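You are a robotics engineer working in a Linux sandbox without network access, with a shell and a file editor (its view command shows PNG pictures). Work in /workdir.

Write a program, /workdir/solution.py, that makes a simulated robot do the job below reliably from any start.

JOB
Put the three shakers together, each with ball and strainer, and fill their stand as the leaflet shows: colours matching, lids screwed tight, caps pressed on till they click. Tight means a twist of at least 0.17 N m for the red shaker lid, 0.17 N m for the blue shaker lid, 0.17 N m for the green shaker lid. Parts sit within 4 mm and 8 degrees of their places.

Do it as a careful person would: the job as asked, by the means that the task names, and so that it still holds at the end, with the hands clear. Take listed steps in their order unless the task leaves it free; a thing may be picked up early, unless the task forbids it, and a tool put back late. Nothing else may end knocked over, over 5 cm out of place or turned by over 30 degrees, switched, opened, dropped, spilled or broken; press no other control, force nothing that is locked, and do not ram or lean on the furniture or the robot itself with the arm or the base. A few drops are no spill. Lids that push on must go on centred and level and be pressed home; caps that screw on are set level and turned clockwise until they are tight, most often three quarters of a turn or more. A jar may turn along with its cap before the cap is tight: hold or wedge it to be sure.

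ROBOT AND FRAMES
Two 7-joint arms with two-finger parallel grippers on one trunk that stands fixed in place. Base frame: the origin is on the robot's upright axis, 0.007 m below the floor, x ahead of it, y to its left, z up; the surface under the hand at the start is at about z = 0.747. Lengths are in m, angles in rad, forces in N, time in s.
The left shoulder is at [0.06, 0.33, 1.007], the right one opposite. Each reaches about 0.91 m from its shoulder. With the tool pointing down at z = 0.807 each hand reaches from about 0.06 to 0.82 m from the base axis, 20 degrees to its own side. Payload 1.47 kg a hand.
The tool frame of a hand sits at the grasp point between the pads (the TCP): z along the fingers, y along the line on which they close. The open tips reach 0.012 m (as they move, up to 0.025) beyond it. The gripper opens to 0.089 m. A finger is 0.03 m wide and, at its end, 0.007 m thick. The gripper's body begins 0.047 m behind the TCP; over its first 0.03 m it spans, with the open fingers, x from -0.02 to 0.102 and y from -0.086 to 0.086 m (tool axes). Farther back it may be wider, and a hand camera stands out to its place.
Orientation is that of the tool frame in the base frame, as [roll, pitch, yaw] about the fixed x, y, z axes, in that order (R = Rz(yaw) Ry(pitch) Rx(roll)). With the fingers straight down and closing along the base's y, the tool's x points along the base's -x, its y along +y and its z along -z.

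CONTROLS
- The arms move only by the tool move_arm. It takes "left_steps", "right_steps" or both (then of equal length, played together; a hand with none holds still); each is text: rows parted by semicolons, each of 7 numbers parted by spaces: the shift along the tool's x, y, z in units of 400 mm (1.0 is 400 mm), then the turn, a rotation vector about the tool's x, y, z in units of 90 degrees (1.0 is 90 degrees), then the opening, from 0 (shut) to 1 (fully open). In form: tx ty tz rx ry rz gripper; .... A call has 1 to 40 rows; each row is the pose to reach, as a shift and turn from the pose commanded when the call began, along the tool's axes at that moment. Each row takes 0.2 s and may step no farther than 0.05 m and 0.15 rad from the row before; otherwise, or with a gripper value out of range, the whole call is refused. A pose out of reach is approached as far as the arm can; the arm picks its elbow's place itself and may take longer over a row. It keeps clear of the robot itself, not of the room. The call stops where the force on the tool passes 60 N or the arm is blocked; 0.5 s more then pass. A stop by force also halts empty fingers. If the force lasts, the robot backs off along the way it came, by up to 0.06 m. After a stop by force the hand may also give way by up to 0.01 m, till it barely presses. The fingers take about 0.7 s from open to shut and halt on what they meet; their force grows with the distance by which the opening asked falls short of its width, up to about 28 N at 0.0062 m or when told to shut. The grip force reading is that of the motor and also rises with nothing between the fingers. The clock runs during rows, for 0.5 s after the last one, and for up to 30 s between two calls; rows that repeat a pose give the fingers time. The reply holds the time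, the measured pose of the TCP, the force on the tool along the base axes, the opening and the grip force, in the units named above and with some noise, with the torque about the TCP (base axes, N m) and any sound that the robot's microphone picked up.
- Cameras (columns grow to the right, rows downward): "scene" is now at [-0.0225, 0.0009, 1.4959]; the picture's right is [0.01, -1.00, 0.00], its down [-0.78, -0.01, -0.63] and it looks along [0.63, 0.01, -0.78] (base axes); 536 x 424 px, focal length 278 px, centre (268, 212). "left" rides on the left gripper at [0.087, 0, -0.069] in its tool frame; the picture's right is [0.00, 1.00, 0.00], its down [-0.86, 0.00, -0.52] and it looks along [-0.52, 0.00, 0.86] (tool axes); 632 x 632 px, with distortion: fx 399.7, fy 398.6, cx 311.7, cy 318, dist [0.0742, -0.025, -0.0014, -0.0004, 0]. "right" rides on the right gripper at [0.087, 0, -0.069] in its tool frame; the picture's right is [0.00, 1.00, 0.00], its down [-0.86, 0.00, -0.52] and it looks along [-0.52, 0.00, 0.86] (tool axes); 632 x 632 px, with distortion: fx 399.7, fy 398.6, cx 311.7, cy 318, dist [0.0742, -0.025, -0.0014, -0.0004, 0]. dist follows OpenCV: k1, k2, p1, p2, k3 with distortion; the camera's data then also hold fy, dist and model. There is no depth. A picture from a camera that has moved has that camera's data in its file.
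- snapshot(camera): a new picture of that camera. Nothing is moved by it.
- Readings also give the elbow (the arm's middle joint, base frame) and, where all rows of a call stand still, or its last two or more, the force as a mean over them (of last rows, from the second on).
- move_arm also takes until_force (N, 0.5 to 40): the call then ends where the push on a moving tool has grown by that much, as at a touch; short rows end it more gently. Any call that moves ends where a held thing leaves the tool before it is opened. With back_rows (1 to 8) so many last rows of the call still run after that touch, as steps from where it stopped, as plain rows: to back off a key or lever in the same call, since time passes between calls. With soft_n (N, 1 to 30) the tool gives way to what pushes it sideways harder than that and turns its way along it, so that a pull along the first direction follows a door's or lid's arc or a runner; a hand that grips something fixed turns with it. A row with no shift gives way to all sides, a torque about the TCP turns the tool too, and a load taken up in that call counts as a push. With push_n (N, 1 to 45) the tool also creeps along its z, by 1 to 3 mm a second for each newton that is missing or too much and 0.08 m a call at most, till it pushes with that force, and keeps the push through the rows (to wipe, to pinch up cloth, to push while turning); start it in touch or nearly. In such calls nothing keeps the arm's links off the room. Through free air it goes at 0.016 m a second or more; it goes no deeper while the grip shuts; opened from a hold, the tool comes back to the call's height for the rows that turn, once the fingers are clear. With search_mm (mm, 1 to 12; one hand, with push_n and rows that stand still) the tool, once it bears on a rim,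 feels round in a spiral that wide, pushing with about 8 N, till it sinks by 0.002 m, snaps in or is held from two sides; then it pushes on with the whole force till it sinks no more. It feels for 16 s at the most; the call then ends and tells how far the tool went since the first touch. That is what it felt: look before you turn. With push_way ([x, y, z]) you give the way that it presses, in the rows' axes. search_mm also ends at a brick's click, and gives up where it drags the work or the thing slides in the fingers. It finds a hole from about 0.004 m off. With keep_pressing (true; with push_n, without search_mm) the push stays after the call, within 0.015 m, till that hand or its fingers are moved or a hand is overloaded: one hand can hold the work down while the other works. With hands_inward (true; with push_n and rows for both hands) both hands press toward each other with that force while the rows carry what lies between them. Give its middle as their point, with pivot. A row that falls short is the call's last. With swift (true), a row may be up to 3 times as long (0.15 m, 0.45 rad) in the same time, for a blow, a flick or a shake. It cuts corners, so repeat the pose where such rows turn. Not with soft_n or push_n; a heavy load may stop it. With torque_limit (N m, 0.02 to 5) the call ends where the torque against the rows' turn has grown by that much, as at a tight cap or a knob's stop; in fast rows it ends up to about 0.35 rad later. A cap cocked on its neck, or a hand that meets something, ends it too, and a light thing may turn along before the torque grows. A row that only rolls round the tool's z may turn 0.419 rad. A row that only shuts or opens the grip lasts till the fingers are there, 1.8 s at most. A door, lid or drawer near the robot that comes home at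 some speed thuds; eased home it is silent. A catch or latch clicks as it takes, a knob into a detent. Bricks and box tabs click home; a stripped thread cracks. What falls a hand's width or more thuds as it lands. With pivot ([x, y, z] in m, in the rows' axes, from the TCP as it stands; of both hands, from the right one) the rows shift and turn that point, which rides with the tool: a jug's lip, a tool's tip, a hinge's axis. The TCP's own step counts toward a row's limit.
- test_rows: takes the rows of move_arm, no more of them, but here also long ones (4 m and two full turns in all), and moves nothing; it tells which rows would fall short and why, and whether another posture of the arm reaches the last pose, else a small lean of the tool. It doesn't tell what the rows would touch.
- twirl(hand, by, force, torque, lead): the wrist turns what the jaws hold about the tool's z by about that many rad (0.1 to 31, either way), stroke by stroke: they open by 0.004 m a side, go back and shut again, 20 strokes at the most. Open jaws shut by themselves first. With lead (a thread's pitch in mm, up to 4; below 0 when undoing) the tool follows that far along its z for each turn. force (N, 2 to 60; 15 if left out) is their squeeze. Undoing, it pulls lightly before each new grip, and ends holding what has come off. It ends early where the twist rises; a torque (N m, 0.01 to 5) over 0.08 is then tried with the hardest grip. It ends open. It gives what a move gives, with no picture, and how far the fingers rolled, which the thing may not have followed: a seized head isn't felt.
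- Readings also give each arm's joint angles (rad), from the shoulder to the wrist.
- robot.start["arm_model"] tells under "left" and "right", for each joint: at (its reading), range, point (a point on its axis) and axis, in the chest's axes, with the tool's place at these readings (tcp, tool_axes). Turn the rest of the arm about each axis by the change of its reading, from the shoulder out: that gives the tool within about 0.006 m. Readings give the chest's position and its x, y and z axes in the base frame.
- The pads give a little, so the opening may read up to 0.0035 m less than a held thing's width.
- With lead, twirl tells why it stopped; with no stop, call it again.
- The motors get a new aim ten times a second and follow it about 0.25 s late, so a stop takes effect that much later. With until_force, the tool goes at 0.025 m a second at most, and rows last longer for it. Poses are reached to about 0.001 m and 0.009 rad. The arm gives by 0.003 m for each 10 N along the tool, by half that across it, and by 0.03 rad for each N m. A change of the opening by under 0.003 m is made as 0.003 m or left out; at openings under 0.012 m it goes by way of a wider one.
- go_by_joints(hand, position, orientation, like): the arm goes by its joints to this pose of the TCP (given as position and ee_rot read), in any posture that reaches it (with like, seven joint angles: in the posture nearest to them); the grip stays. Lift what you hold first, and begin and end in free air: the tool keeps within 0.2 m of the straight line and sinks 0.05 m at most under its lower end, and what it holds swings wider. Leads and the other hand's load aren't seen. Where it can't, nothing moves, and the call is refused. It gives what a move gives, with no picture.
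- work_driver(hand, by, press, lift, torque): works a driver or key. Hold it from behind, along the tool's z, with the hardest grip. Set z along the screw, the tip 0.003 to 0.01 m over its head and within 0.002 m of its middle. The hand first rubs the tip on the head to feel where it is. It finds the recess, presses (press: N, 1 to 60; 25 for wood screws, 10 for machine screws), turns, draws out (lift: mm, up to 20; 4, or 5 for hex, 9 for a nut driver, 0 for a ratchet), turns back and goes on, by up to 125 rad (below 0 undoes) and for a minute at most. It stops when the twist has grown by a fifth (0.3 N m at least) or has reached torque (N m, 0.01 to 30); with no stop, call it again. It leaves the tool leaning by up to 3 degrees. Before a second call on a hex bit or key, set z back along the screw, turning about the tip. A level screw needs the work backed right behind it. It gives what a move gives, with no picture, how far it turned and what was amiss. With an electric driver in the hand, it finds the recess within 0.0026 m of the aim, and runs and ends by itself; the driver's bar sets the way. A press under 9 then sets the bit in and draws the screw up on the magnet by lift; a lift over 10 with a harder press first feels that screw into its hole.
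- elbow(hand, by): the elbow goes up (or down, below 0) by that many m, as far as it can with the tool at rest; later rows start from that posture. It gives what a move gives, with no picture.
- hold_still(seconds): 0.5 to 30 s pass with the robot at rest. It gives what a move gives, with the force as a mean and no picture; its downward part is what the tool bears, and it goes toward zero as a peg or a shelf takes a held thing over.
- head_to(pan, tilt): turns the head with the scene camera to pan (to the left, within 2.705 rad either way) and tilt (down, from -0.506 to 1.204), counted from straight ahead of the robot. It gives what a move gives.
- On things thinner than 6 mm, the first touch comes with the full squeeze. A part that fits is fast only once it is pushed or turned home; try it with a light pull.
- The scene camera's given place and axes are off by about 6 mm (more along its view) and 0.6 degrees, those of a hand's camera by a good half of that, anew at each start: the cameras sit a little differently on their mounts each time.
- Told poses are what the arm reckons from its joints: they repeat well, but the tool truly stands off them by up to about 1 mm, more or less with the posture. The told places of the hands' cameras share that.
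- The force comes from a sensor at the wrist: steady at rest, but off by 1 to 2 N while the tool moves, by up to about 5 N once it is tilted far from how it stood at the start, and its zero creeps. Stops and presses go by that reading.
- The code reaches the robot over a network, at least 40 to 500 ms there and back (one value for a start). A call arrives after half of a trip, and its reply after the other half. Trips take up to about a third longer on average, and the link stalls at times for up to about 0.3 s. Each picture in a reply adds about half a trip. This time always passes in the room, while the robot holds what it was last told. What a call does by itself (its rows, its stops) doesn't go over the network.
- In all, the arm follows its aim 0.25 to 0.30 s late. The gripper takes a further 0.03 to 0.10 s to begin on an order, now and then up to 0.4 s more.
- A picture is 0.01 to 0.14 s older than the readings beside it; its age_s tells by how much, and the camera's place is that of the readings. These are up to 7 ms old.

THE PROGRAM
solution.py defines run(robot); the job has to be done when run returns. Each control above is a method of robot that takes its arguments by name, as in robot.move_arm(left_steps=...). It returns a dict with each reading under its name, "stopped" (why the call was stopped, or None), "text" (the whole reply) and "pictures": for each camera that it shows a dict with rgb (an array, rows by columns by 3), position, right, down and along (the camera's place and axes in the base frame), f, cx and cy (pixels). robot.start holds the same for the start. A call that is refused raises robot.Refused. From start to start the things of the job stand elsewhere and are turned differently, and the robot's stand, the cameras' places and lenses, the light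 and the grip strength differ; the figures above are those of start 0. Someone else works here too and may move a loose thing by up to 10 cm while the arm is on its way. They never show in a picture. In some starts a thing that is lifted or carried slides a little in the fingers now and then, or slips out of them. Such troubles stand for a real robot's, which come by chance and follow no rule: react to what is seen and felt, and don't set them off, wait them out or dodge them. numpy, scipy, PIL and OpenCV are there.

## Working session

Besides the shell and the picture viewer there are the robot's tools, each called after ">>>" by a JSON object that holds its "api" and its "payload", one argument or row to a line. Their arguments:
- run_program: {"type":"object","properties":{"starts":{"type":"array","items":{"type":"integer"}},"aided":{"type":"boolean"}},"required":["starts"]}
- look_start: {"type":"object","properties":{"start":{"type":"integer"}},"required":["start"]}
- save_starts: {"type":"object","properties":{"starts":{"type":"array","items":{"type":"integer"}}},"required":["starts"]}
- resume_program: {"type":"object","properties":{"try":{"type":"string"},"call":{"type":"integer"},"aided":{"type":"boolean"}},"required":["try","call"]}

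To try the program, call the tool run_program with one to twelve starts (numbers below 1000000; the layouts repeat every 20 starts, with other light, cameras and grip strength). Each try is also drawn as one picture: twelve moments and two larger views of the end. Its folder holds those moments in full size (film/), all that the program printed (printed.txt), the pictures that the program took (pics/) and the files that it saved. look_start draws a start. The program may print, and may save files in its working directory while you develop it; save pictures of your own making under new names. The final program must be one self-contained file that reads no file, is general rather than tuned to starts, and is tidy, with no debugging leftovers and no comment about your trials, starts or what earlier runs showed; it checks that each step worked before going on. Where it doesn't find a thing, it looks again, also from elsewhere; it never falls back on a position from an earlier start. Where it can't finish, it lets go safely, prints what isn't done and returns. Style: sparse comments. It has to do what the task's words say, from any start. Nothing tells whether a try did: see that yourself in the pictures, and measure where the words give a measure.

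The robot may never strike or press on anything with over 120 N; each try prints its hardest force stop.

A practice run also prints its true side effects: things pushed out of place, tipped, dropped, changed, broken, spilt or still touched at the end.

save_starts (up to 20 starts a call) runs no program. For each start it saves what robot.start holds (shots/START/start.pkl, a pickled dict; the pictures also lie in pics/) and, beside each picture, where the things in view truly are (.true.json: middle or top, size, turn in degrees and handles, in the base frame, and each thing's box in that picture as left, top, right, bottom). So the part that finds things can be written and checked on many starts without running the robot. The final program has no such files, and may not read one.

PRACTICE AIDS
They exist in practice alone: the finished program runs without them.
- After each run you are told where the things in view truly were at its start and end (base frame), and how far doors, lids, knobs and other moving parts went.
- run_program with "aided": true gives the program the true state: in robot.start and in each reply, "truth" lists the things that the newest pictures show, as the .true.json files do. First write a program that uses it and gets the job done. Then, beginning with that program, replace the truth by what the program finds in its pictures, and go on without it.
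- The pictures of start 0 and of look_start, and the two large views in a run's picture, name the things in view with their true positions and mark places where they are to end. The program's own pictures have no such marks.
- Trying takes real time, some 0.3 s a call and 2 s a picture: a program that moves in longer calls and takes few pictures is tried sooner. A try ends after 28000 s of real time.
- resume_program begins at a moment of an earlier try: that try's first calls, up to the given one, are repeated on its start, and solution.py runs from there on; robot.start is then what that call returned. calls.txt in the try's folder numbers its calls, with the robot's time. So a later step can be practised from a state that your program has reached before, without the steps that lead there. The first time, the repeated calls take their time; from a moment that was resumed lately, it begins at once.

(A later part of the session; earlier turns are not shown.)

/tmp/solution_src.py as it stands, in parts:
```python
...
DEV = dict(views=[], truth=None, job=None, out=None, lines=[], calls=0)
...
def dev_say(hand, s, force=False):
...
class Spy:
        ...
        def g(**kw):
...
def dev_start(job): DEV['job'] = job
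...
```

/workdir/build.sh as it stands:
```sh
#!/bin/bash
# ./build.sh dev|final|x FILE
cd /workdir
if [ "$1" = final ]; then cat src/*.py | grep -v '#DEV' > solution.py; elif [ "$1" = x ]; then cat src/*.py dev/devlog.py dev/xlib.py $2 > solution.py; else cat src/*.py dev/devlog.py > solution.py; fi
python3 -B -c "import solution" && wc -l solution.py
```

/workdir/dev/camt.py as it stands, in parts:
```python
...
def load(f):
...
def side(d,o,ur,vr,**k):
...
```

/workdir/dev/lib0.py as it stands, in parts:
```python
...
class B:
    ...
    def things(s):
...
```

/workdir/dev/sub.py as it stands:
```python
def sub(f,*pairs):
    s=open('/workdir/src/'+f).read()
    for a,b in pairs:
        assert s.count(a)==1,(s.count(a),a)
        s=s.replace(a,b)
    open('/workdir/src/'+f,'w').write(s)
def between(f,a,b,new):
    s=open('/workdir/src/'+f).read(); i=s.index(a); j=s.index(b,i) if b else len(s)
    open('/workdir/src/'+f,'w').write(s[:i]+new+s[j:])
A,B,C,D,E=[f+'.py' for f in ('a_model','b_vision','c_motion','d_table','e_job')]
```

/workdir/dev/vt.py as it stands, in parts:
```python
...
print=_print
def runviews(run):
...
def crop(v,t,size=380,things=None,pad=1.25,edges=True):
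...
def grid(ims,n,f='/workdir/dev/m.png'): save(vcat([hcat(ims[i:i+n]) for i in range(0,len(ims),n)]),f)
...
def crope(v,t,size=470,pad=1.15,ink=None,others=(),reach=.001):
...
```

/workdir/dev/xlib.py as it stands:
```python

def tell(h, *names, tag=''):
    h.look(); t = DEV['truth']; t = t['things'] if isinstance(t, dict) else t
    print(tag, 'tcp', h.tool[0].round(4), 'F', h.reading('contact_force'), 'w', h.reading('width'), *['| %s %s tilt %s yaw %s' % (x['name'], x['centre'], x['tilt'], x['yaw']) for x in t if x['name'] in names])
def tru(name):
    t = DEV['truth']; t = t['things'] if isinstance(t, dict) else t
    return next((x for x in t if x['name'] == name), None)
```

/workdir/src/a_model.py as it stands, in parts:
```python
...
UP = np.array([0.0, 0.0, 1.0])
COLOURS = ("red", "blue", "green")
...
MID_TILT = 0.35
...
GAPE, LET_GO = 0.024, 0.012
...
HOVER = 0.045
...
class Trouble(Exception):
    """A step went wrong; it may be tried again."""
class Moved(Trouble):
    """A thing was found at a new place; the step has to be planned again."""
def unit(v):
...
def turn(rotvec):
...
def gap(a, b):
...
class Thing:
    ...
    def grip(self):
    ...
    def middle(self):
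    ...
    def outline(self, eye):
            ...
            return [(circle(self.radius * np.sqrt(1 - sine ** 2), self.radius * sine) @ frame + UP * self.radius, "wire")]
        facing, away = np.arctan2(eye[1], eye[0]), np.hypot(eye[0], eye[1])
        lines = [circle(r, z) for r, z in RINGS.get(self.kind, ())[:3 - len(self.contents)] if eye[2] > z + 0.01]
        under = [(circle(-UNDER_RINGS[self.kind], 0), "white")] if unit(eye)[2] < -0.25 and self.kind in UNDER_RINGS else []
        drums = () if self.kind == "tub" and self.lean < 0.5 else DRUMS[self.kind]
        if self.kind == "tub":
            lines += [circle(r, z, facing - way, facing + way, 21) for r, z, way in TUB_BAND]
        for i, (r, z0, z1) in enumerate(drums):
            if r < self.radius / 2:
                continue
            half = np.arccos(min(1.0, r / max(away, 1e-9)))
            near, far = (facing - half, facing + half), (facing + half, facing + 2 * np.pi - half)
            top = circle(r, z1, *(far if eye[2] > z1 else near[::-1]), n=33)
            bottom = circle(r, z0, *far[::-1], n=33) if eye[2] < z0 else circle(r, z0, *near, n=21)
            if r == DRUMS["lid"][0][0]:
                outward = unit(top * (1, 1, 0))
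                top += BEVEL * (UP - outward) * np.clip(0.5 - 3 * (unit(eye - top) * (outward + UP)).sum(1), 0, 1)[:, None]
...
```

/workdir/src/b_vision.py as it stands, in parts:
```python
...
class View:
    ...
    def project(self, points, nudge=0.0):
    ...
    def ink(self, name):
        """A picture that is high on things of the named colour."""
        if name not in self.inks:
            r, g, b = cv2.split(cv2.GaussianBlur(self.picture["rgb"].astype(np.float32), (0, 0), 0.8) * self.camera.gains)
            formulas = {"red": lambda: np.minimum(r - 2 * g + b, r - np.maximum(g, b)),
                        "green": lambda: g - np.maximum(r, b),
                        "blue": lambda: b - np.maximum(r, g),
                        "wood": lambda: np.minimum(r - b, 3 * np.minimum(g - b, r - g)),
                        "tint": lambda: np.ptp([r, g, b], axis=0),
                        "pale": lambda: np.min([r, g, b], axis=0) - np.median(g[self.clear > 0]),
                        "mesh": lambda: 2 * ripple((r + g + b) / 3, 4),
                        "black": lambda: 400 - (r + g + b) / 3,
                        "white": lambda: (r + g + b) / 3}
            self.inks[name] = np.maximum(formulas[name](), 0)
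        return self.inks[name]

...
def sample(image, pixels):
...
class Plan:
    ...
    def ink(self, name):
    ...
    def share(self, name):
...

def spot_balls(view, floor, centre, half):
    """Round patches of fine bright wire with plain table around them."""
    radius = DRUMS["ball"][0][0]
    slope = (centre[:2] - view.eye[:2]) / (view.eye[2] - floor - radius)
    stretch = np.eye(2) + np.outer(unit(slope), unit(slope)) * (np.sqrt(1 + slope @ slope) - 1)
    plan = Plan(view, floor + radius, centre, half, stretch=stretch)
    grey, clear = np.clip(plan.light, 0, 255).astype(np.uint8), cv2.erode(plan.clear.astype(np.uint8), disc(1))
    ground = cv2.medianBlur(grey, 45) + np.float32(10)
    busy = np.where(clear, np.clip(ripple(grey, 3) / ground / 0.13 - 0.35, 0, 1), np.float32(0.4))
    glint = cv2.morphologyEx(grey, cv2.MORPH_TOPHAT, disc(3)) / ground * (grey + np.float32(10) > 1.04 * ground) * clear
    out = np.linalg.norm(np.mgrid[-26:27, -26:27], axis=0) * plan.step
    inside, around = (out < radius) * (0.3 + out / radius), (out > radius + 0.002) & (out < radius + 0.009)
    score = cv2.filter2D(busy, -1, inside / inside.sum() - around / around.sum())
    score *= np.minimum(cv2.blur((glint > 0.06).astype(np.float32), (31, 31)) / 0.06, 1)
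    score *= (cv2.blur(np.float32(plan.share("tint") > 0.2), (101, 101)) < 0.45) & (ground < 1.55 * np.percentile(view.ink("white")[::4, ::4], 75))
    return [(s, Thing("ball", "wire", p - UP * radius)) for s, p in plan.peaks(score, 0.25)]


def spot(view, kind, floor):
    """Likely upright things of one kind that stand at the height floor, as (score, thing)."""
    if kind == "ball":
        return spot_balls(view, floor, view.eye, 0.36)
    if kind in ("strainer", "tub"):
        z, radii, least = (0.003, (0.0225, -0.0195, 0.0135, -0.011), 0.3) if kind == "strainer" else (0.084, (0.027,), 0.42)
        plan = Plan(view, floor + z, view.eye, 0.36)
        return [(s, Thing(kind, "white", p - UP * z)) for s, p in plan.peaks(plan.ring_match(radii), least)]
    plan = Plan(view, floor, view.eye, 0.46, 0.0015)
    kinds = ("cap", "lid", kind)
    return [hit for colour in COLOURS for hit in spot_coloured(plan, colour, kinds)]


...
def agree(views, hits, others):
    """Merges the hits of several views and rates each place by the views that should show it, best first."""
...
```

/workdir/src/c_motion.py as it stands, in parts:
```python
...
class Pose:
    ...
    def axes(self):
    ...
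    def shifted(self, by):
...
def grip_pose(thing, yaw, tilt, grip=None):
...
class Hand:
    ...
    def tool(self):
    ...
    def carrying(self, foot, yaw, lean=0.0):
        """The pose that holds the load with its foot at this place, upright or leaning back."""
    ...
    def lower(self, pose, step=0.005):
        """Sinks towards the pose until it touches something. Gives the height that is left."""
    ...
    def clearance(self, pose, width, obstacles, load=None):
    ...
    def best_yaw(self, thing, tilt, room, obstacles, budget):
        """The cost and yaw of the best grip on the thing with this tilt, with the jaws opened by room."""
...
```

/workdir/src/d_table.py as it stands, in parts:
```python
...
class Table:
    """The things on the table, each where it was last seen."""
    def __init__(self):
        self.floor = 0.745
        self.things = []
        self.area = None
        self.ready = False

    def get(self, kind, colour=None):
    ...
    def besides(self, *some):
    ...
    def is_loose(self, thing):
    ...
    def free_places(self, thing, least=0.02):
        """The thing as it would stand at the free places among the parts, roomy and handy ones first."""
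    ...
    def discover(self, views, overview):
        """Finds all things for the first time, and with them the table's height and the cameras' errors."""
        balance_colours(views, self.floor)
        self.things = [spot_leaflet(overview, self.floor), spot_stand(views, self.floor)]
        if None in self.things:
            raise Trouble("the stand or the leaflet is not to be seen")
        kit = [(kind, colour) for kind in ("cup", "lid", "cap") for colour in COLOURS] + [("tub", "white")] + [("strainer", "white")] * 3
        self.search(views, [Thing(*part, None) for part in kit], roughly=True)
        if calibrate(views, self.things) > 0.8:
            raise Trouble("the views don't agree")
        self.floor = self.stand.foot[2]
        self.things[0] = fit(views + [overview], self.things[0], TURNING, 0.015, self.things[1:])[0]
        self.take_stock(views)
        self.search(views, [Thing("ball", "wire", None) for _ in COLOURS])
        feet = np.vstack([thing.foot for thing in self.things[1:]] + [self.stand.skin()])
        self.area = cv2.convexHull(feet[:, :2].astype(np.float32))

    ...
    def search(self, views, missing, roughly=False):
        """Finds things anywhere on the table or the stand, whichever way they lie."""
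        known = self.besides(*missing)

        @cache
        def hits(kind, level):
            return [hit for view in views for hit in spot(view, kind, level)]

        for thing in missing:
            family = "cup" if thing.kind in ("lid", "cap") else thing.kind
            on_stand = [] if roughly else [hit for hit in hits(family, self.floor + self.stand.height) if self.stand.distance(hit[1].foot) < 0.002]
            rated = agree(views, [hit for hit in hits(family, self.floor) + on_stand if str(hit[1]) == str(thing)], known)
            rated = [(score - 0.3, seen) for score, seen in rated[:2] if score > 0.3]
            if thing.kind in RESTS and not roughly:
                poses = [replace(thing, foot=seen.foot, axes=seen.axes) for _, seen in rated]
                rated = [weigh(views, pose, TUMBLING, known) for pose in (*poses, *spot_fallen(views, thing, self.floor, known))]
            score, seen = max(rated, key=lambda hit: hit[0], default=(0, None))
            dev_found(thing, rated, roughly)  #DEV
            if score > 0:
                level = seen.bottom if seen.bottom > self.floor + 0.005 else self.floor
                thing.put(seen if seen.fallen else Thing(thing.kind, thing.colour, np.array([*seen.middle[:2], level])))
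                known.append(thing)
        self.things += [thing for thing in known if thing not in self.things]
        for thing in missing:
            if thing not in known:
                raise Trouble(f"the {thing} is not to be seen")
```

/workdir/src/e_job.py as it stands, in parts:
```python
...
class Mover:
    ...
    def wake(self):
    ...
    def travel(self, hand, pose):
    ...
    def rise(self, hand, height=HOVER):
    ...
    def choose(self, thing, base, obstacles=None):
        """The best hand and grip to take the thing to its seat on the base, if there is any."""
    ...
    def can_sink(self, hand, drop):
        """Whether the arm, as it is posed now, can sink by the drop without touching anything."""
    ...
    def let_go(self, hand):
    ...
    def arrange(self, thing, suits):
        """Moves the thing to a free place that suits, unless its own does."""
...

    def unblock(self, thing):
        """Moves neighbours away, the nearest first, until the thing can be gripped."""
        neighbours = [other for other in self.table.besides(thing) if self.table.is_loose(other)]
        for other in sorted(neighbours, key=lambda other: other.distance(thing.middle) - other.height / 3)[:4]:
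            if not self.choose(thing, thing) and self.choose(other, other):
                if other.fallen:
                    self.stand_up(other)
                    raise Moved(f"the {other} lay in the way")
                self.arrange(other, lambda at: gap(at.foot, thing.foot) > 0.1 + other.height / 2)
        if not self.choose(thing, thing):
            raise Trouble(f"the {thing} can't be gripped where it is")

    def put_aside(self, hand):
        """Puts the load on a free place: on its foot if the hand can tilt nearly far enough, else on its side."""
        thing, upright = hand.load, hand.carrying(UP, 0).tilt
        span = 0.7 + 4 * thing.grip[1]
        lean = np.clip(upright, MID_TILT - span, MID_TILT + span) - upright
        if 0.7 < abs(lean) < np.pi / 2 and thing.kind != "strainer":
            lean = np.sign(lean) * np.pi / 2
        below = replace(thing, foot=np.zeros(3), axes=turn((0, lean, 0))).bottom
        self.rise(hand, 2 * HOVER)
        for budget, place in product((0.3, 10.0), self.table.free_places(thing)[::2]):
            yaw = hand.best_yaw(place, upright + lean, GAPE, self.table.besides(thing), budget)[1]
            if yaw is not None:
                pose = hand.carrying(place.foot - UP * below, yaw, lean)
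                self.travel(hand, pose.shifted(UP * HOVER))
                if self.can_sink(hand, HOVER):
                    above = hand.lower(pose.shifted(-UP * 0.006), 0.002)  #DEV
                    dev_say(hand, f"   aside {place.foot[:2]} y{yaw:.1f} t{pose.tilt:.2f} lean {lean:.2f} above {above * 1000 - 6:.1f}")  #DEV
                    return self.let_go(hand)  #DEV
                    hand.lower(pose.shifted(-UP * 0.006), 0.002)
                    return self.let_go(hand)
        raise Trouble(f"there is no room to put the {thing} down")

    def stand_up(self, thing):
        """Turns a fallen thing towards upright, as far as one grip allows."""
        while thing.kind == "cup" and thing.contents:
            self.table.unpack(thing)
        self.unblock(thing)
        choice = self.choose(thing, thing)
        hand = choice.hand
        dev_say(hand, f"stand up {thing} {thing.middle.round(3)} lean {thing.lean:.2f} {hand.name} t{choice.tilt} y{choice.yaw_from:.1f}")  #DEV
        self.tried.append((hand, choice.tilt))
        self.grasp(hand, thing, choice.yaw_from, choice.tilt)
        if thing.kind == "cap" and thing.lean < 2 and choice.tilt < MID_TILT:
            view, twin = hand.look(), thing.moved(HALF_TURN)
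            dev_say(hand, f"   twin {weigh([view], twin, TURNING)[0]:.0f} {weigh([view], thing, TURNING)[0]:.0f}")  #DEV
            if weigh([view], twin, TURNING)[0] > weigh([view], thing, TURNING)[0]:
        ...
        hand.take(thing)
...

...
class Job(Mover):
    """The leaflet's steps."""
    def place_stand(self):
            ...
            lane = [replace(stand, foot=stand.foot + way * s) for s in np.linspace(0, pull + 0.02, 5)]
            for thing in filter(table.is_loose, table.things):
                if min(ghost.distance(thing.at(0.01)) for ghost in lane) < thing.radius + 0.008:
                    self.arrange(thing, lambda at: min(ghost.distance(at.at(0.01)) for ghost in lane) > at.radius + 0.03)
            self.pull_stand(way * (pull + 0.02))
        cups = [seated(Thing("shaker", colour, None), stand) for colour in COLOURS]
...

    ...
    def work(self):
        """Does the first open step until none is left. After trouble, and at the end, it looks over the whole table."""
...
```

```bash
cd /workdir/dev && cat > e5.py <<'E'
from sub import *
sub(B,('''lambda: np.min([r, g, b], axis=0) - np.median(g[self.clear > 0]),''','''lambda: np.maximum(1.5 * (np.minimum(r, b) - np.median(g[self.clear > 0])), r - g),'''))
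sub(D,('''            score, seen = max(rated, key=lambda hit: hit[0], default=(0, None))''','''            score, seen = max((hit for hit in rated if hit[1].bottom > self.floor - 0.005), key=lambda hit: hit[0], default=(0, None))'''))
E
python3 e5.py; export OMP_NUM_THREADS=1; python3 t23.py 80 81 > /tmp/a & sleep 2; python3 t23.py 82 83 > /tmp/b; wait; cat /tmp/a /tmp/b | grep 'tub\|seen'; grep -n '>>\|left the' ../runs/019_start61/log.txt | cut -c1-200; cat > t25.py <<'E'
from vt import *
R=runviews('019_start61'); V=[R[k] for k in sorted(R.meta)[-54:]]; fl=V[0].meta['floor']
t=Thing('ball','wire',np.array([.538,.688,fl])); p=t.middle
near=[v for v in V if sample(v.clear,v.project(p)[None]).min()>.99]
print([(v.name,round(gap(v.eye,p),2)) for v in near])
grid([crope(v,t,200,3) for v in near[:18]],9)
E
python3 t25.py
```

```text
80 tub 158.10 [ 0.468 -0.27   0.774] l1.54 y-1.5 | -15.00 [ 0.469 -0.271  0.775] l1.52 y1.6
[('red cup', 1.5), ('blue lid', 2.5), ('green lid', 3.1), ('red cap', 1.6), ('blue cap', 3.1), ('green cap', 1.6), ('tub', 1.5)]
81 tub 153.55 [0.447 0.309 0.774] l1.54 y1.8 | 33.40 [0.447 0.311 0.774] l1.51 y-1.4
[('blue cup', 1.5), ('blue lid', 2.5), ('green lid', 2.5), ('blue cap', 1.6), ('tub', 1.5)]
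the red cap is not to be seen
the red cap is not to be seen
82 tub 164.55 [ 0.529 -0.316  0.776] l1.55 y-1.6 | 47.20 [ 0.529 -0.317  0.776] l1.52 y1.5
[('green cup', 1.5), ('red lid', 3.1), ('green lid', 2.5), ('green cap', 1.6), ('tub', 1.5)]
83 tub 187.00 [0.471 0.094 0.762] l1.55 y0.8 | -15.00 [0.472 0.094 0.762] l1.50 y-2.3
[('green cup', 1.7), ('green lid', 3.1), ('red cap', 3.1), ('blue cap', 3.1), ('tub', 1.5), ('strainer', 2.4)]
46:   ! #140 ['heard: thud', 'stopped in row 6 (left hand): the held thing left the tool; the commanded pose is now the measured one']
47:>> #140 red shaker's ball: the ball slipped out of the fingers
51:>> #187 the ball is not to be seen; looking again
55:>> #231 the ball is not to be seen; looking again
58:>> #275 the ball is not to be seen; looking again
59:>> #275 Stopped because not every part could be found. Not done: red shaker's ball, blue shaker's ball, green shaker's ball, red shaker's strainer, blue shaker's strainer, green shaker's strainer, 
[(145, 0.31), (147, 0.25), (163, 0.41), (189, 0.22), (207, 0.35)]Traceback (most recent call last):
  File "/workdir/dev/t25.py", line 6, in <module>
    grid([crope(v,t,200,3) for v in near[:18]],9)
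          ~~~~~^^^^^^^^^^^
  File "/workdir/dev/vt.py", line 77, in crope
    e=find_edges(v,t,reach,others)
  File "/tmp/solution_src.py", line 508, in find_edges
    profile = sample(view.ink(ink), strips)
                     ~~~~~~~~^^^^^
  File "/tmp/solution_src.py", line 354, in ink
    self.inks[name] = np.maximum(formulas[name](), 0)
                                 ~~~~~~~~^^^^^^
KeyError: 'wire'
```

View /workdir/dev/m.png

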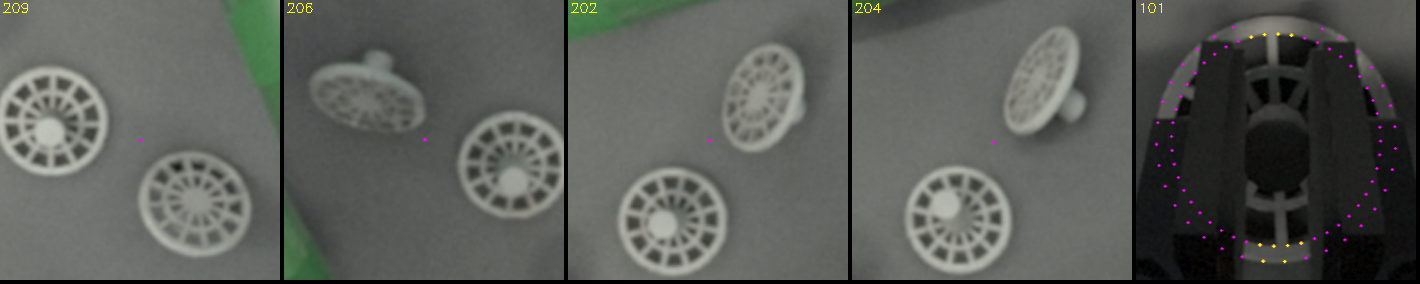

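```bash
cd /workdir/dev && cat > t25.py <<'E'
from vt import *
import inspect
R=runviews('019_start61'); V=[R[k] for k in sorted(R.meta)[-54:]]; fl=V[0].meta['floor']
t=Thing('ball','wire',np.array([.538,.688,fl])); p=t.middle
near=[v for v in V if sample(v.clear,v.project(p)[None]).min()>.99]
grid([crop(v,t,260,None,5) for v in near[:18]],9)
s=inspect.getsource(spot_balls).replace('< 0.45) &','< 1.45) &').replace('spot_balls','sb2'); exec(s)
for v in near: print(v.name,[round(s,2) for s,_ in spot_balls(v,fl,p,.06)],[round(s,2) for s,_ in sb2(v,fl,p,.06)])
oth=[t for t in V[0].things if t.kind!='ball']
for n in (18,36,54): print([(round(float(s),2),t.foot.round(2)[:2].tolist()) for s,t in agree(V[:n],[h for v in V[:n] for h in sb2(v,fl,v.eye,.36)],oth)[:6]])
for d in sorted(glob.glob('../runs/024*'))+sorted(glob.glob('../runs/019*')):
    R=runviews(d.split('/')[-1]); V=[R[k] for k in sorted(R.meta)[:19]]; fl=V[-1].meta['floor']; oth=[t for t in V[-1].things if t.kind!='ball']; V=V[:18]
    print(d[-2:],[(round(float(s),2),t.foot.round(2)[:2].tolist()) for s,t in agree(V,[h for v in V for h in sb2(v,fl,v.eye,.36)],oth)[2:4]])
E
python3 t25.py
```

```text
145 [] [0.55]
147 [] [0.69]
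163 [] [0.35]
189 [] [0.7]
207 [] [0.52]
[(0.55, [0.45, 0.21]), (0.46, [0.4, 0.52]), (0.38, [0.54, 0.69]), (0.36, [0.55, -0.54]), (0.34, [0.65, -0.53]), (0.23, [0.61, -0.61])]
[(0.56, [0.4, 0.52]), (0.55, [0.45, 0.21]), (0.44, [0.54, 0.69]), (0.37, [0.55, -0.54]), (0.35, [0.65, -0.53]), (0.33, [0.69, -0.67])]
[(0.59, [0.45, 0.21]), (0.56, [0.4, 0.52]), (0.44, [0.54, 0.69]), (0.4, [0.65, -0.53]), (0.39, [0.55, -0.54]), (0.33, [0.69, -0.67])]
62 [(0.45, [0.82, 0.3]), (0.33, [0.61, -0.64])]
63 [(0.55, [0.52, 0.29]), (0.18, [1.12, 0.0])]
66 [(0.47, [0.85, 0.2]), (0.35, [0.52, -0.71])]
67 [(0.62, [0.5, 0.24]), (0.32, [0.58, -0.63])]
68 [(0.45, [0.76, 0.05]), (0.16, [0.19, 0.12])]
69 [(0.49, [0.82, 0.31]), (0.27, [0.55, -0.73])]
70 [(0.53, [0.48, 0.25]), (0.29, [0.6, -0.65])]
72 [(0.54, [0.59, 0.42]), (0.33, [0.53, -0.66])]
75 [(0.39, [0.55, -0.64]), (0.34, [0.68, 0.48])]
79 [(0.58, [0.48, -0.07]), (0.14, [0.19, -0.42])]
60 [(0.6, [0.42, 0.06]), (0.34, [0.52, -0.69])]
61 [(0.37, [0.55, -0.54]), (0.35, [0.4, 0.52])]
65 [(0.55, [0.45, 0.29]), (0.14, [0.62, 0.37])]
68 [(0.5, [0.81, 0.13]), (0.16, [0.7, -0.23])]
69 [(0.48, [0.82, 0.31]), (0.27, [0.55, -0.73])]
73 [(0.41, [0.52, 0.53]), (0.31, [0.6, -0.57])]
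77 [(0.57, [0.57, 0.37]), (0.32, [0.53, -0.63])]
78 [(0.57, [0.53, 0.33]), (0.24, [0.61, 0.63])]
```

```bash
cd /workdir/dev && cat > e6.py <<'E'
from sub import *
sub(B,('def spot_balls(view, floor, centre, half):','def spot_balls(view, floor, centre, half, on_grey=False):'),
('''    score *= (cv2.blur(np.float32(plan.share("tint") > 0.2), (101, 101)) < 0.45) & (ground < 1.55 * np.percentile(view.ink("white")[::4, ::4], 75))
''','''    score *= ground < 1.55 * np.percentile(view.ink("white")[::4, ::4], 75)
    if on_grey:
        score *= cv2.blur(np.float32(plan.share("tint") > 0.2), (101, 101)) < 0.45
'''),('def spot(view, kind, floor):','def spot(view, kind, floor, on_grey=False):'),('view.eye, 0.36)\n    if kind in','view.eye, 0.36, on_grey)\n    if kind in'))
sub(D,('''[Thing("ball", "wire", None) for _ in COLOURS])
''','''[Thing("ball", "wire", None) for _ in COLOURS], roughly=True)
        hits = [hit for view in views for hit in spot(view, "ball", self.floor)]
        self.lookalikes = [thing for score, thing in agree(views, hits, self.things) if score > 0.2]
'''),('''        self.things = []
''','''        self.things, self.lookalikes = [], []
'''),('spot(view, kind, level)]','spot(view, kind, level, roughly)]'),('== str(thing)], known)','== str(thing)], known + self.lookalikes)'),
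('[(score - 0.3, seen) for score, seen in rated[:2] if score > 0.3]','[(score, seen) for score, seen in rated[:2] if score > 0.27]'),
('''"""Finds things anywhere on the table or the stand, whichever way they lie."""''','''"""Finds things wherever and however they lie; a rough search only finds those that stand on the table."""'''))
E
python3 e6.py; cat > x3.py <<'E'
def _run(robot):
    j = Job(robot); dev_start(j); T = j.table
    t = robot.start['time_s']; s = min({80: 623, 81: 645, 82: 823, 83: 600}.items(), key=lambda kv: abs(kv[1] - t))[0]
    things, T.floor, T.area, cams = pickle.loads(FALL[s]); T.things = [Thing(**dict(x, contents=())) for x in things if (s, x['kind'], x['colour']) != (82, 'cap', 'red')]
    for h in j.hands: vars(h.camera).update(cams[h.name])
    j.wake()
    steps = j.steps
    j.steps = lambda: [x for x in steps() if 'upright' in x[0]]
    try: j.work()
    except Trouble as e: print('STOP', e)
E
cat > mkx3.sh <<'E'
cd /workdir/dev; python3 -c "print('FALL=',{s:open(f'fall{s}.pkl','rb').read() for s in (80,81,82,83)})" > /tmp/x3.py; cat x3.py >> /tmp/x3.py; cd ..; ./build.sh x /tmp/x3.py
E
bash mkx3.sh; tail -2 ../runs/026_start81/calls.txt | cut -c1-100; cat dryall.sh; sed -n 1,60p dry.py
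```

```text
1694 solution.py
242 642.5 s move_arm
243 644.7 s go_by_joints
#!/bin/bash
cd /workdir/dev; export OMP_NUM_THREADS=1
(python3 dry.py $(seq $1 2 $2) 2>&1 | grep -v '^ ' & python3 dry.py $(seq $(($1+1)) 2 $2) 2>&1 | grep -v '^ '; wait) | sed 's/tilts.*[a-z][a-z][01]\.[0-9]//' | sort -n | cut -c1-150
"""Dry run of the planner on the true layouts, with a perfect robot and no vision."""
from vt import *
import pickle
def layout(s):
    T={}
    for f in glob.glob(f'/workdir/shots/{s}/pics/*.true.json'):
        for t in json.load(open(f))['things']: T[(t['name'],tuple(t['centre']))]=t
    th=[x for x in map(from_truth,T.values()) if x]; th.sort(key=lambda t:t.kind!='stand')
    st=pickle.load(open(f'/workdir/shots/{s}/start.pkl','rb'))
    import os; f=f'/workdir/shots/{s}/leaf.pkl'
    if not os.path.exists(f):
        g=dict(globals()); import inspect; exec(inspect.getsource(spot_leaflet).replace('0.45','0.1'),g)
        pickle.dump(vars(g['spot_leaflet'](View(st['pictures']['scene'],Camera()),th[0].foot[2])),open(f,'wb'))
    return st,[Thing(**pickle.load(open(f,'rb')))]+th
class R: pass
def play(self,poses,**o):
    self.pose=poses[-1]; self.link.reply=self.reply=dict(self.link.reply); n=self.name
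    self.reply[n+'_position']=self.pose.place; self.reply[n+'_ee_rot']=Rotation.from_matrix(self.pose.axes).as_euler('xyz')
    if self.opening: self.reply[n+'_width']=self.opening; self.was=self.opening
    else: self.reply[n+'_width']=self.was-GAPE
    self.heard='snap'; assert min(map(self.slack,poses))>-0.012,min(map(self.slack,poses)); return True
Hand.lower=lambda s,p,*a:s.play([p.shifted(UP*.001)]) and 0; Hand.play=play; Hand.look=lambda s:None; Hand.screw=lambda *a:True
def confirm(self,views,t,spread=None,others=None):
    if others is not None: t.foot=np.array([*t.foot[:2],self.floor+.142])
    return True
def check_seat(self,hand,t,base): t.foot=seated(t,base).foot; t.axes=np.eye(3)
Table.confirm=confirm; Hand.raise_elbow=Job.check_arm=Job.check_load=Hand.unwind=lambda *a:None; Job.check_seat=check_seat
import warnings; warnings.simplefilter('ignore')
def dry(s,jit=0):
    r=R(); r.start,th=layout(s%20); j=Job(r); T=j.table; T.things=th; T.floor=th[1].foot[2]; rng=np.random.default_rng(s)
    T.area=cv2.convexHull(np.vstack([t.foot for t in th[1:]]+[th[1].skin()])[:,:2].astype('f4'))
    for k,c,n in [(k,c,1) for k in('cup','lid','cap') for c in COLOURS]+[('tub','white',1),('strainer','white',3),('ball','wire',3)]:
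        while len(T.get(k,c))<n: p=T.free_places(Thing(k,c,None),0.035); T.things.append(p[rng.integers(min(len(p),30))])
    if s>=20:
        for t in ([T.stand] if s>=40 else [])+[T.things[i] for i in rng.integers(2,len(T.things),3)]:
            for _ in range(200):
                a=rng.uniform(0,6.3); g=replace(t,foot=t.foot+rng.uniform(.02,.1)*np.array([np.cos(a),np.sin(a),0]))
                if min(o.distance(g.skin()).min() for o in T.besides(t))>.015 and cv2.pointPolygonTest(T.area,tuple(g.foot[:2]),True)>-.02: t.foot=g.foot; break
    DEV['lines'].clear(); t0=time.time(); j.wake(); res='ok'
    try:
        for _ in range(80):
            if not (todo:=j.left_to_do()): break
            name,a=next(iter(todo.items())); a()
        else: res='LOOP '+name
    except (Trouble,AssertionError) as e: res='FAIL %s: %r'%(name,e)
    if res!="ok": save(topview(T.things,T.area,title=str(s)),f"/tmp/dry{s}.png")
    L=[l for l in DEV['lines'] if '->' in l]
    print(s,res,'%.0fs'%(time.time()-t0),len(L),'moves; tilts',' '.join(l.split('[')[0].split()[-1][:3]+l.split(' t')[-1][:4].strip() for l in L if abs(float(l.split(' t')[-1].split()[0]))>.5),*[l[:30] for l in DEV['lines'] if l.startswith('pull')],*[l.split()[1][0]+l.split()[3] for l in DEV['lines'] if l.startswith('holding')])
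if __name__=='__main__':
    for s in map(int,sys.argv[1:]): dry(s)
    if len(sys.argv)==2: print('\n'.join(l for l in DEV['lines'] if not l.startswith(' ')))
```

>>> {"api": "resume_program", "payload": {
  "try": "026_start81",
  "call": 243,
  "aided": true
}}

```text
start 81: the program ran to its end; ended at 1719 s after 388 calls; force stops 0; side effects: sk cap blue on the floor; picture: runs/027_start81/film.png
truly, at the start (base frame, m): shaker stand middle [0.681, 0.202, 0.763], turned -85.0 degrees; red shaker cup middle [0.838, 0.461, 0.825], turned -74.0 degrees; whisk ball middle [0.405, 0.518, 0.764], turned 106.0 degrees; strainer middle [0.532, 0.358, 0.758], turned -170.0 degrees; blue shaker cup middle [0.67, 0.506, 0.825], turned -139.0 degrees; whisk ball middle [0.546, 0.555, 0.764], turned 178.0 degrees; strainer middle [0.495, 0.15, 0.758], turned -171.0 degrees; green shaker cup middle [0.48, 0.5, 0.825], turned -80.0 degrees; whisk ball middle [0.451, 0.207, 0.764], turned -77.0 degrees; strainer middle [0.826, 0.286, 0.758], turned 30.0 degrees; whey tub middle [0.446, 0.296, 0.789], turned -158.0 degrees; red shaker lid middle [0.59, -0.159, 0.768], turned 178.0 degrees; red spout cap middle [0.486, -0.216, 0.756], turned -134.0 degrees; blue shaker lid middle [0.491, -0.082, 0.768], turned 165.0 degrees; blue spout cap middle [0.534, 0.007, 0.756], turned -23.0 degrees; green shaker lid middle [0.633, -0.069, 0.768], turned 9.0 degrees
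truly, at the end (base frame, m): shaker stand middle [0.681, 0.202, 0.763], turned -85.0 degrees; red shaker cup middle [0.838, 0.461, 0.825], turned -74.0 degrees; whisk ball middle [0.405, 0.518, 0.764], turned 106.0 degrees; strainer middle [0.572, 0.275, 0.758], turned 135.0 degrees; blue shaker cup middle [0.461, 0.06, 0.825], turned 5.0 degrees; whisk ball middle [0.546, 0.555, 0.764], turned 178.0 degrees; strainer middle [0.495, 0.15, 0.758], turned -177.0 degrees; green shaker cup middle [0.477, 0.493, 0.825], turned -84.0 degrees; whisk ball middle [0.451, 0.207, 0.764], turned -77.0 degrees; strainer middle [0.826, 0.287, 0.758], turned 30.0 degrees; whey tub middle [0.445, 0.308, 0.774], turned -172.0 degrees; red shaker lid middle [0.595, -0.174, 0.768], turned 178.0 degrees; red spout cap middle [0.485, -0.215, 0.756], turned -129.0 degrees; blue shaker lid middle [0.486, -0.098, 0.768], turned -26.0 degrees; green shaker lid middle [0.586, -0.036, 0.769], turned -179.0 degrees; green spout cap middle [0.553, 0.134, 0.756], turned -21.0 degrees
green lid upright: there is no room to put the green lid down
the blue cap is not to be seen; looking again
the blue cap is not to be seen; looking again
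the blue cap is not to be seen; looking again
STOP not every part could be found
```

```bash
cd /workdir && grep -v stock runs/027_start81/log.txt | cut -c1-170
```

```text
stand up blue cup [0.704 0.468 0.772] lean 1.55 left t-0.25 y2.1 |#2 649s
   #5 seen blue cup d(-0.6 -0.5 -0.0) lean88.8 q0.70 err(-0.0 1.0 -0.7) tt89
   #7 seen blue cup d(-0.0 -0.1 -0.0) lean88.8 q0.59 err(-0.1 0.9 -0.7) tt89
   #9 seen blue cup d(-0.9 0.6 -0.0) lean88.8 q0.57 err(-0.4 1.9 0.3) tt89
   aside [0.46 0.06] y-0.6 t1.30 lean 0.00 above 1.6 |#14 683s
   #63 found blue cup 130.15 [0.462 0.06  0.824] l0.00 y-2.4 | -15.00 [ 0.478 -0.027  0.771] l1.65 y-1.3
stand up blue lid [ 0.491 -0.083  0.769] lean 2.49 right t-0.25 y-1.3 |#63 801s
   #66 seen blue lid d(-1.6 0.2 0.0) lean142.5 q0.67 err(-0.3 0.3 -0.1) tt143
   #68 seen blue lid d(-1.1 1.7 -0.0) lean142.5 q0.65 err(-0.8 2.1 -0.1) tt143
   #70 seen blue lid d(-0.7 2.0 0.0) lean142.5 q0.66 err(-0.5 1.3 -0.1) tt143
   aside [ 0.48 -0.1 ] y0.5 t0.66 lean -1.57 above -1.2 |#74 844s
   #123 found blue lid 88.50 [ 0.502 -0.092  0.777] l1.59 y0.5 | 68.50 [ 0.488 -0.1    0.776] l1.61 y-2.6
stand up blue lid [ 0.502 -0.092  0.777] lean 1.59 right t-0.25 y0.5 |#123 965s
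   #126 seen blue lid d(-0.5 -0.5 -0.0) lean90.8 q0.97 err(0.2 0.3 0.0) tt90
   #128 seen blue lid d(-0.9 -0.4 -0.0) lean90.8 q0.96 err(-0.6 -0.3 0.0) tt90
   #130 seen blue lid d(-0.8 -0.1 -0.0) lean90.8 q0.97 err(-0.5 -0.9 0.0) tt90
   aside [ 0.48 -0.1 ] y0.3 t1.12 lean -0.22 above -0.7 |#134 1010s
   #183 found red cup 41.85 [0.838 0.462 0.828] l0.01 y-2.0 | -15.00 [0.887 0.491 0.773] l1.58 y0.5
   #183 found blue lid 229.50 [ 0.487 -0.098  0.768] l0.00 y-0.7 | -15.00 [ 0.486 -0.107  0.766] l1.56 y-1.6
   #183 found ball 0.36 [0.402 0.521 0.764] l0.00 y0.0 | 0.35 [ 0.551 -0.535  0.764] l0.00 y0.0
stand up green lid [ 0.686 -0.095  0.769] lean 2.49 right t0.6 y0.4 |#183 1132s
   #186 seen green lid d(-1.0 -0.2 -0.0) lean142.6 q0.67 err(0.0 0.1 -0.0) tt143
   #188 seen green lid d(-0.2 0.0 -0.0) lean142.6 q0.68 err(-0.3 0.2 -0.0) tt143
   #190 seen green lid d(-0.6 -0.0 -0.0) lean142.6 q0.62 err(-0.6 0.0 -0.0) tt143
   aside [ 0.62 -0.06] y-0.6 t-0.32 lean 1.57 above 0.1 |#194 1185s
   #242 found green lid 68.50 [ 0.602 -0.051  0.778] l1.58 y2.6 | 26.50 [ 0.615 -0.059  0.778] l1.58 y-0.6
   #242 found ball 0.35 [0.401 0.522 0.764] l0.00 y0.0 | 0.35 [ 0.551 -0.535  0.764] l0.00 y0.0
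stand up green lid [ 0.602 -0.051  0.778] lean 1.58 right t-0.25 y2.6 |#242 1305s
   #245 seen green lid d(-1.2 0.0 -0.0) lean90.4 q0.67 err(-0.5 -0.1 1.1) tt90
   #247 seen green lid d(0.3 0.6 -0.0) lean90.4 q0.60 err(-0.3 0.4 1.1) tt90
   #249 seen green lid d(-0.1 1.5 -0.0) lean90.4 q0.71 err(-0.7 0.3 1.1) tt90
>> #250 green lid upright: there is no room to put the green lid down
   ! #252 ['heard: thud, thud, thud, thud', 'hardest press of base, trunk or arm so far: 69 N']
   #300 found green lid 196.50 [ 0.586 -0.036  0.769] l2.49 y1.9 | -15.00 [ 0.589 -0.038  0.772] l0.06 y2.3
   #300 found blue cap 
   #300 found ball 0.36 [0.401 0.522 0.764] l0.00 y0.0 | 0.34 [ 0.551 -0.535  0.764] l0.00 y0.0
>> #300 the blue cap is not to be seen; looking again
   #344 found blue cap 
>> #344 the blue cap is not to be seen; looking again
   #388 found red cup 118.20 [0.839 0.462 0.825] l0.01 y-2.2 | -15.00 [0.883 0.499 0.767] l1.65 y0.8
   #388 found blue cap 
>> #388 the blue cap is not to be seen; looking again
>> #388 STOP not every part could be found
cpu 152
```

```bash
cd /workdir/dev && grep -c 'so far: 69' ../runs/026_start81/log.txt; cat > e7.py <<'E'
from sub import *
sub(A,('''            if r < self.radius / 2:''','''            if r < self.radius / 2 and not (self.fallen and abs(unit(eye)[2]) < 0.4):'''))
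between(E,'    def put_aside(','    def stand_up(','''    def put_aside(self, hand):
        """Puts the load on a free place: on its foot if the hand can tilt nearly far enough, else on its side."""
        thing, upright = hand.load, hand.carrying(UP, 0).tilt
        places = self.table.free_places(thing)
        self.rise(hand, 2 * HOVER)
        for budget, span in product((0.4, 10.0), (0.7, 0.5, 0.25)):
            span += 4 * thing.grip[1]
            lean = np.clip(upright, MID_TILT - span, MID_TILT + span) - upright
            if 0.7 < abs(lean) < np.pi / 2 and thing.kind != "strainer":
                lean = np.sign(lean) * np.pi / 2
            below = replace(thing, foot=np.zeros(3), axes=turn((0, lean, 0))).bottom
            for place in places:
                yaw = hand.best_yaw(place, upright + lean, GAPE, self.table.besides(thing), budget)[1]
                if yaw is not None:
                    pose = hand.carrying(place.foot - UP * (below + 0.006), yaw, lean)
                    self.travel(hand, pose.shifted(UP * HOVER))
                    if self.can_sink(hand, HOVER):
                        hand.lower(pose, 0.002)
                        dev_say(hand, f"   aside {place.foot[:2]} y{yaw:.1f} t{pose.tilt:.2f} lean {lean:.2f} above {(hand.tool[0] - pose.place)[2] * 1000 - 6:.1f}")  #DEV
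                        return self.let_go(hand)
        hand.lower(hand.pose.shifted(UP * (self.table.floor - thing.bottom)))
        self.let_go(hand)

''')
E
python3 e7.py; cat > t26.py <<'E'
from vt import *
import types
R=runviews('027_start81')
for n,c in ((123,'blue'),(242,'green'),(300,'green')):
    V=[R[k] for k in [k for k in sorted(R.meta) if k<=n][-18:]]; T=Table(); T.floor=V[0].meta['floor']; T.things=V[0].things; T.area=R.area
    DEV['job']=types.SimpleNamespace(table=T); T.search(V,T.get('lid',c)); print(DEV['lines'][-1])
v=R[249]; T.things=v.things; lid=T.get('lid','green')[0]
r=types.SimpleNamespace(start=pickle.load(open('../shots/1/start.pkl','rb'))); j=Job(r); h=j.hands[1]
P=T.free_places(lid); print(len(P))
for t in (1.12,.92,.67): print(t,sorted((round(c,2),p.foot[:2].round(2).tolist()) for p in P for c,y in [h.best_yaw(p,t,GAPE,T.besides(lid),10)] if y is not None)[:4])
E
python3 t26.py
```

```text
8
   #0 found blue lid 184.60 [ 0.501 -0.092  0.777] l1.59 y0.5 | -15.00 [ 0.492 -0.103  0.772] l0.08 y-2.3
   #0 found green lid 115.70 [ 0.602 -0.051  0.778] l1.59 y2.6 | -15.00 [ 0.61  -0.056  0.779] l0.05 y-2.7
   #0 found green lid 196.50 [ 0.586 -0.036  0.769] l2.49 y1.9 | -15.00 [ 0.589 -0.038  0.772] l0.06 y2.3
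104
1.12 [(np.float64(0.93), [0.68, -0.04]), (np.float64(1.15), [0.66, -0.04]), (np.float64(1.62), [0.66, -0.06]), (np.float64(1.7), [0.58, 0.06])]
0.92 [(np.float64(0.12), [0.64, -0.04]), (np.float64(0.22), [0.62, -0.02]), (np.float64(0.34), [0.68, -0.04]), (np.float64(0.36), [0.62, -0.04])]
0.67 [(np.float64(0.0), [0.62, -0.04]), (np.float64(0.0), [0.62, -0.02]), (np.float64(0.0), [0.64, -0.06]), (np.float64(0.01), [0.64, -0.04])]
```

```bash
cd /workdir/dev && bash mkx3.sh
```

```text
1695 solution.py
```

>>> {"api": "resume_program", "payload": {
  "try": "026_start83",
  "call": 236,
  "aided": true
}}

```text
start 83: the program ran to its end; ended at 1629 s after 413 calls; force stops 0; side effects: none; picture: runs/028_start83/film.png
truly, at the start (base frame, m): shaker stand middle [0.686, -0.045, 0.75], turned -87.0 degrees; red shaker cup middle [0.84, 0.342, 0.812], turned -95.0 degrees; whisk ball middle [0.522, 0.288, 0.751], turned 88.0 degrees; strainer middle [0.585, -0.078, 0.745], turned -53.0 degrees; blue shaker cup middle [0.663, 0.353, 0.812], turned 108.0 degrees; whisk ball middle [0.461, 0.099, 0.751], turned 93.0 degrees; strainer middle [0.553, 0.221, 0.745], turned -178.0 degrees; green shaker cup middle [0.641, 0.226, 0.812], turned -70.0 degrees; whisk ball middle [0.404, 0.157, 0.751], turned 144.0 degrees; strainer middle [0.565, 0.133, 0.745], turned 158.0 degrees; whey tub middle [0.555, 0.041, 0.776], turned -130.0 degrees; red shaker lid middle [0.692, -0.409, 0.755], turned 31.0 degrees; red spout cap middle [0.523, -0.113, 0.743], turned 29.0 degrees; blue shaker lid middle [0.583, -0.326, 0.755], turned 36.0 degrees; blue spout cap middle [0.524, -0.402, 0.743], turned 1.0 degrees; green shaker lid middle [0.571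, -0.227, 0.755], turned 177.0 degrees
truly, at the end (base frame, m): 
green cup upright: the green cup can't be gripped where it is
green cup upright: the green cup can't be gripped where it is
green cup upright: the green cup can't be gripped where it is
green cup upright: the green cup can't be gripped where it is
green cup upright: the green cup is not where it was
green cup upright: the green cup sits badly in the fingers
green cup upright: the green cup sits badly in the fingers
green cup upright: the green cup is not where it was
STOP the step 'green cup upright' keeps failing
```

>>> {"api": "resume_program", "payload": {
  "try": "026_start80",
  "call": 254,
  "aided": true
}}

```text
start 80: the program ran to its end; ended at 1447 s after 374 calls; force stops 0; side effects: none; picture: runs/029_start80/film.png
truly, at the start (base frame, m): shaker stand middle [0.689, 0.073, 0.763], turned -86.0 degrees; red shaker cup middle [0.552, 0.211, 0.825], turned -177.0 degrees; whisk ball middle [0.418, 0.065, 0.764], turned -177.0 degrees; strainer middle [0.722, 0.318, 0.758], turned -22.0 degrees; blue shaker cup middle [0.818, 0.325, 0.825], turned -105.0 degrees; whisk ball middle [0.575, 0.378, 0.764], turned -67.0 degrees; strainer middle [0.532, 0.041, 0.758], turned 55.0 degrees; green shaker cup middle [0.473, 0.303, 0.825], turned 118.0 degrees; whisk ball middle [0.582, 0.312, 0.764], turned -44.0 degrees; strainer middle [0.435, -0.085, 0.758], turned 115.0 degrees; whey tub middle [0.444, -0.249, 0.789], turned 81.0 degrees; red shaker lid middle [0.713, -0.326, 0.768], turned -92.0 degrees; red spout cap middle [0.614, -0.29, 0.756], turned 102.0 degrees; blue shaker lid middle [0.618, -0.373, 0.768], turned -117.0 degrees; blue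 spout cap middle [0.593, -0.075, 0.756], turned 61.0 degrees; green shaker lid middle [0.686, -0.223, 0.768], turned -121.0 degrees
truly, at the end (base frame, m): 
red cup upright: the red cup can't be gripped where it is
red cup upright: the red cup can't be gripped where it is
red cup upright: the red cup can't be gripped where it is
red cup upright: the red cup can't be gripped where it is
red cup upright: the red cup can't be gripped where it is
red cup upright: the red cup can't be gripped where it is
red cup upright: the red cup can't be gripped where it is
red cup upright: the red cup can't be gripped where it is
STOP the step 'red cup upright' keeps failing
```

```bash
cd /workdir/dev && grep -v 'stock\|found' ../runs/028_start83/log.txt | cut -c1-150 | head -40; cat > t27.py <<'E'
from vt import *
import types
def state(s):
    r=types.SimpleNamespace(start=pickle.load(open('../shots/1/start.pkl','rb'))); j=Job(r); T=j.table
    things, T.floor, T.area, cams = pickle.load(open(f'fall{s}.pkl','rb')); T.things=[Thing(**dict(x,contents=())) for x in things]; return j,T
if __name__=='__main__':
  for s in (80,81,82,83):
    j,T=state(s)
    for t in T.things[2:]:
        if t.fallen:
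            c=j.choose(t,t); c0=j.choose(t,t,T.things[:2])
            if not c:
                print(s,t,t.middle.round(2),'dir %.1f'%np.arctan2(t.axes[1,2],t.axes[0,2]),'alone:',c0 and (c0.hand.name,c0.tilt,[(str(o),round(float(k),3)) for o in T.besides(t) if (k:=c0.hand.clearance(grip_pose(t,c0.yaw_from,c0.tilt),t.grip[0]+GAPE,[o]))<.006]))
E
python3 t27.py
```

```text
>> #2 green cup upright: the green cup can't be gripped where it is
>> #46 green cup upright: the green cup can't be gripped where it is
>> #90 green cup upright: the green cup can't be gripped where it is
blue cup [0.663 0.353] -> blue cup [0.56 0.04] left t0.0 y0.0 -0.5 |#134 930s
   #137 seen blue cup d(0.4 -0.2 0.5) lean0.0 q0.85
   #139 seen blue cup d(-0.0 0.1 -0.3) lean0.0 q0.78
   #141 seen blue cup d(-0.0 -0.1 -0.0) lean0.0 q0.80
   held #145 blue cup d(-0.3 -0.0 -0.1) lean0.3 q0.71
   set above 0.8 |#148 966s
   #151 seen blue cup d(0.3 -0.4 0.5) lean0.1 q0.92
>> #151 green cup upright: the green cup can't be gripped where it is
stand up green cup [0.652 0.207 0.771] lean 1.72 left t-0.25 y1.6 |#198 1082s
   #201 seen green cup d(-1.4 -1.8 0.0) lean98.5 q0.38
   #203 seen green cup d(3.2 1.2 -0.0) lean98.5 q0.34
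>> #203 green cup upright: the green cup is not where it was
stand up green cup [0.652 0.207 0.771] lean 1.71 left t-0.25 y1.6 |#250 1217s
   #253 seen green cup d(-1.4 -1.8 0.0) lean97.9 q0.36
   #255 seen green cup d(4.3 0.6 0.0) lean97.9 q0.36
   #258 seen green cup d(0.4 -0.9 0.0) lean97.9 q0.25
>> #258 green cup upright: the green cup sits badly in the fingers
stand up green cup [0.652 0.207 0.772] lean 1.72 left t0.0 y1.6 |#307 1357s
   #310 seen green cup d(-4.5 -1.6 0.0) lean98.7 q0.44
   #312 seen green cup d(-1.4 0.6 0.0) lean98.7 q0.35
   #314 seen green cup d(10.9 0.3 0.0) lean98.7 q0.22
>> #314 green cup upright: the green cup sits badly in the fingers
stand up green cup [0.651 0.208 0.774] lean 1.40 left t0.2 y-1.5 |#363 1498s
   #366 seen green cup d(0.2 1.6 0.0) lean80.5 q0.27
>> #366 green cup upright: the green cup is not where it was
>> #413 STOP the step 'green cup upright' keeps failing
cpu 98
80 red cup [0.54 0.17 0.77] dir 1.7 alone: ('left', -0.25, [('green cup', -0.018)])
80 red cap [ 0.88 -0.66  0.76] dir -2.8 alone: None
82 green cup [0.58 0.26 0.77] dir 1.6 alone: ('left', -0.25, [('red cup', -0.023)])
83 green cup [0.65 0.21 0.77] dir 1.6 alone: ('left', -0.25, [('blue cup', -0.019)])
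83 tub [0.47 0.09 0.76] dir 0.8 alone: ('left', -0.25, [('ball', 0.002)])
83 strainer [0.59 0.17 0.75] dir -2.2 alone: ('left', -0.25, [('green cup', -0.005)])
```

```bash
cd /workdir/dev && cat > e8.py <<'E'
from sub import *
between(E,'    def unblock(','    def put_aside(','''    def unblock(self, thing):
        """Moves away the neighbours that keep the hands from the thing."""
        if self.choose(thing, thing):
            return
        near = [other for other in self.table.besides(thing) if self.table.is_loose(other) and gap(other.foot, thing.middle) < 0.3]
        movable = [other for other in near if not other.fallen and self.choose(other, other)]
        choice = self.choose(thing, thing, self.table.besides(*movable))
        if choice is None:
            raise Trouble(f"the {thing} can't be gripped where it is")
        room = partial(choice.hand.clearance, grip_pose(thing, choice.yaw_from, choice.tilt), thing.grip[0] + GAPE)
        for other in movable:
            if room([other]) < 0.01:
                self.arrange(other, lambda at: room([at]) > 0.03)
        raise Moved(f"the {thing} was hemmed in")

''')
sub(E,('''        for thing in filter(table.is_loose, table.things):
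            if thing.fallen:
                yield f"{thing} upright", False, partial(self.stand_up, thing)
''','''        fallen = [thing for thing in table.things if table.is_loose(thing) and thing.fallen]
        for thing in sorted(fallen, key=lambda thing: not self.choose(thing, thing)):
            yield f"{thing} upright", False, partial(self.stand_up, thing)
'''))
E
python3 e8.py; sed -i "s/Hand.raise_elbow=Job.check_arm=/Job.can_sink=lambda *a:True; Hand.raise_elbow=/; s/name,a=next(iter(todo.items())); a()/name,a=next(iter(todo.items()))\n            with suppress(Moved): a()/" dry.py; sed -i "s/if 'upright' in x\[0\]\]/if 'upright' in x[0] and (s, x[0][:-8]) not in ((83, 'green cup'), (80, 'red cap'), (80, 'red cup'), (80, 'green lid'))]/" x3.py; bash mkx3.sh; (./dryall.sh 0 59 > /tmp/dry.txt 2>&1 &) ; sleep 1
```

```text
1698 solution.py
```

>>> {"api": "resume_program", "payload": {
  "try": "026_start83",
  "call": 236
}}

```text
start 83: the program ran to its end; ended at 1187 s after 223 calls; force stops 0; side effects: none; picture: runs/030_start83/film.png
truly, at the start (base frame, m): shaker stand middle [0.686, -0.045, 0.75], turned -87.0 degrees; red shaker cup middle [0.84, 0.342, 0.812], turned -95.0 degrees; whisk ball middle [0.522, 0.288, 0.751], turned 88.0 degrees; strainer middle [0.585, -0.078, 0.745], turned -53.0 degrees; blue shaker cup middle [0.663, 0.353, 0.812], turned 108.0 degrees; whisk ball middle [0.461, 0.099, 0.751], turned 93.0 degrees; strainer middle [0.553, 0.221, 0.745], turned -178.0 degrees; green shaker cup middle [0.641, 0.226, 0.812], turned -70.0 degrees; whisk ball middle [0.404, 0.157, 0.751], turned 144.0 degrees; strainer middle [0.565, 0.133, 0.745], turned 158.0 degrees; whey tub middle [0.555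, 0.041, 0.776], turned -130.0 degrees; red shaker lid middle [0.692, -0.409, 0.755], turned 31.0 degrees; red spout cap middle [0.523, -0.113, 0.743], turned 29.0 degrees; blue shaker lid middle [0.583, -0.326, 0.755], turned 36.0 degrees; blue spout cap middle [0.524, -0.402, 0.743], turned 1.0 degrees; green shaker lid middle [0.571, -0.227, 0.755], turned 177.0 degrees
truly, at the end (base frame, m): 
red cap upright: go_by_joints was refused (it found no way there; nothing moved)
STOP the right arm fell short
```

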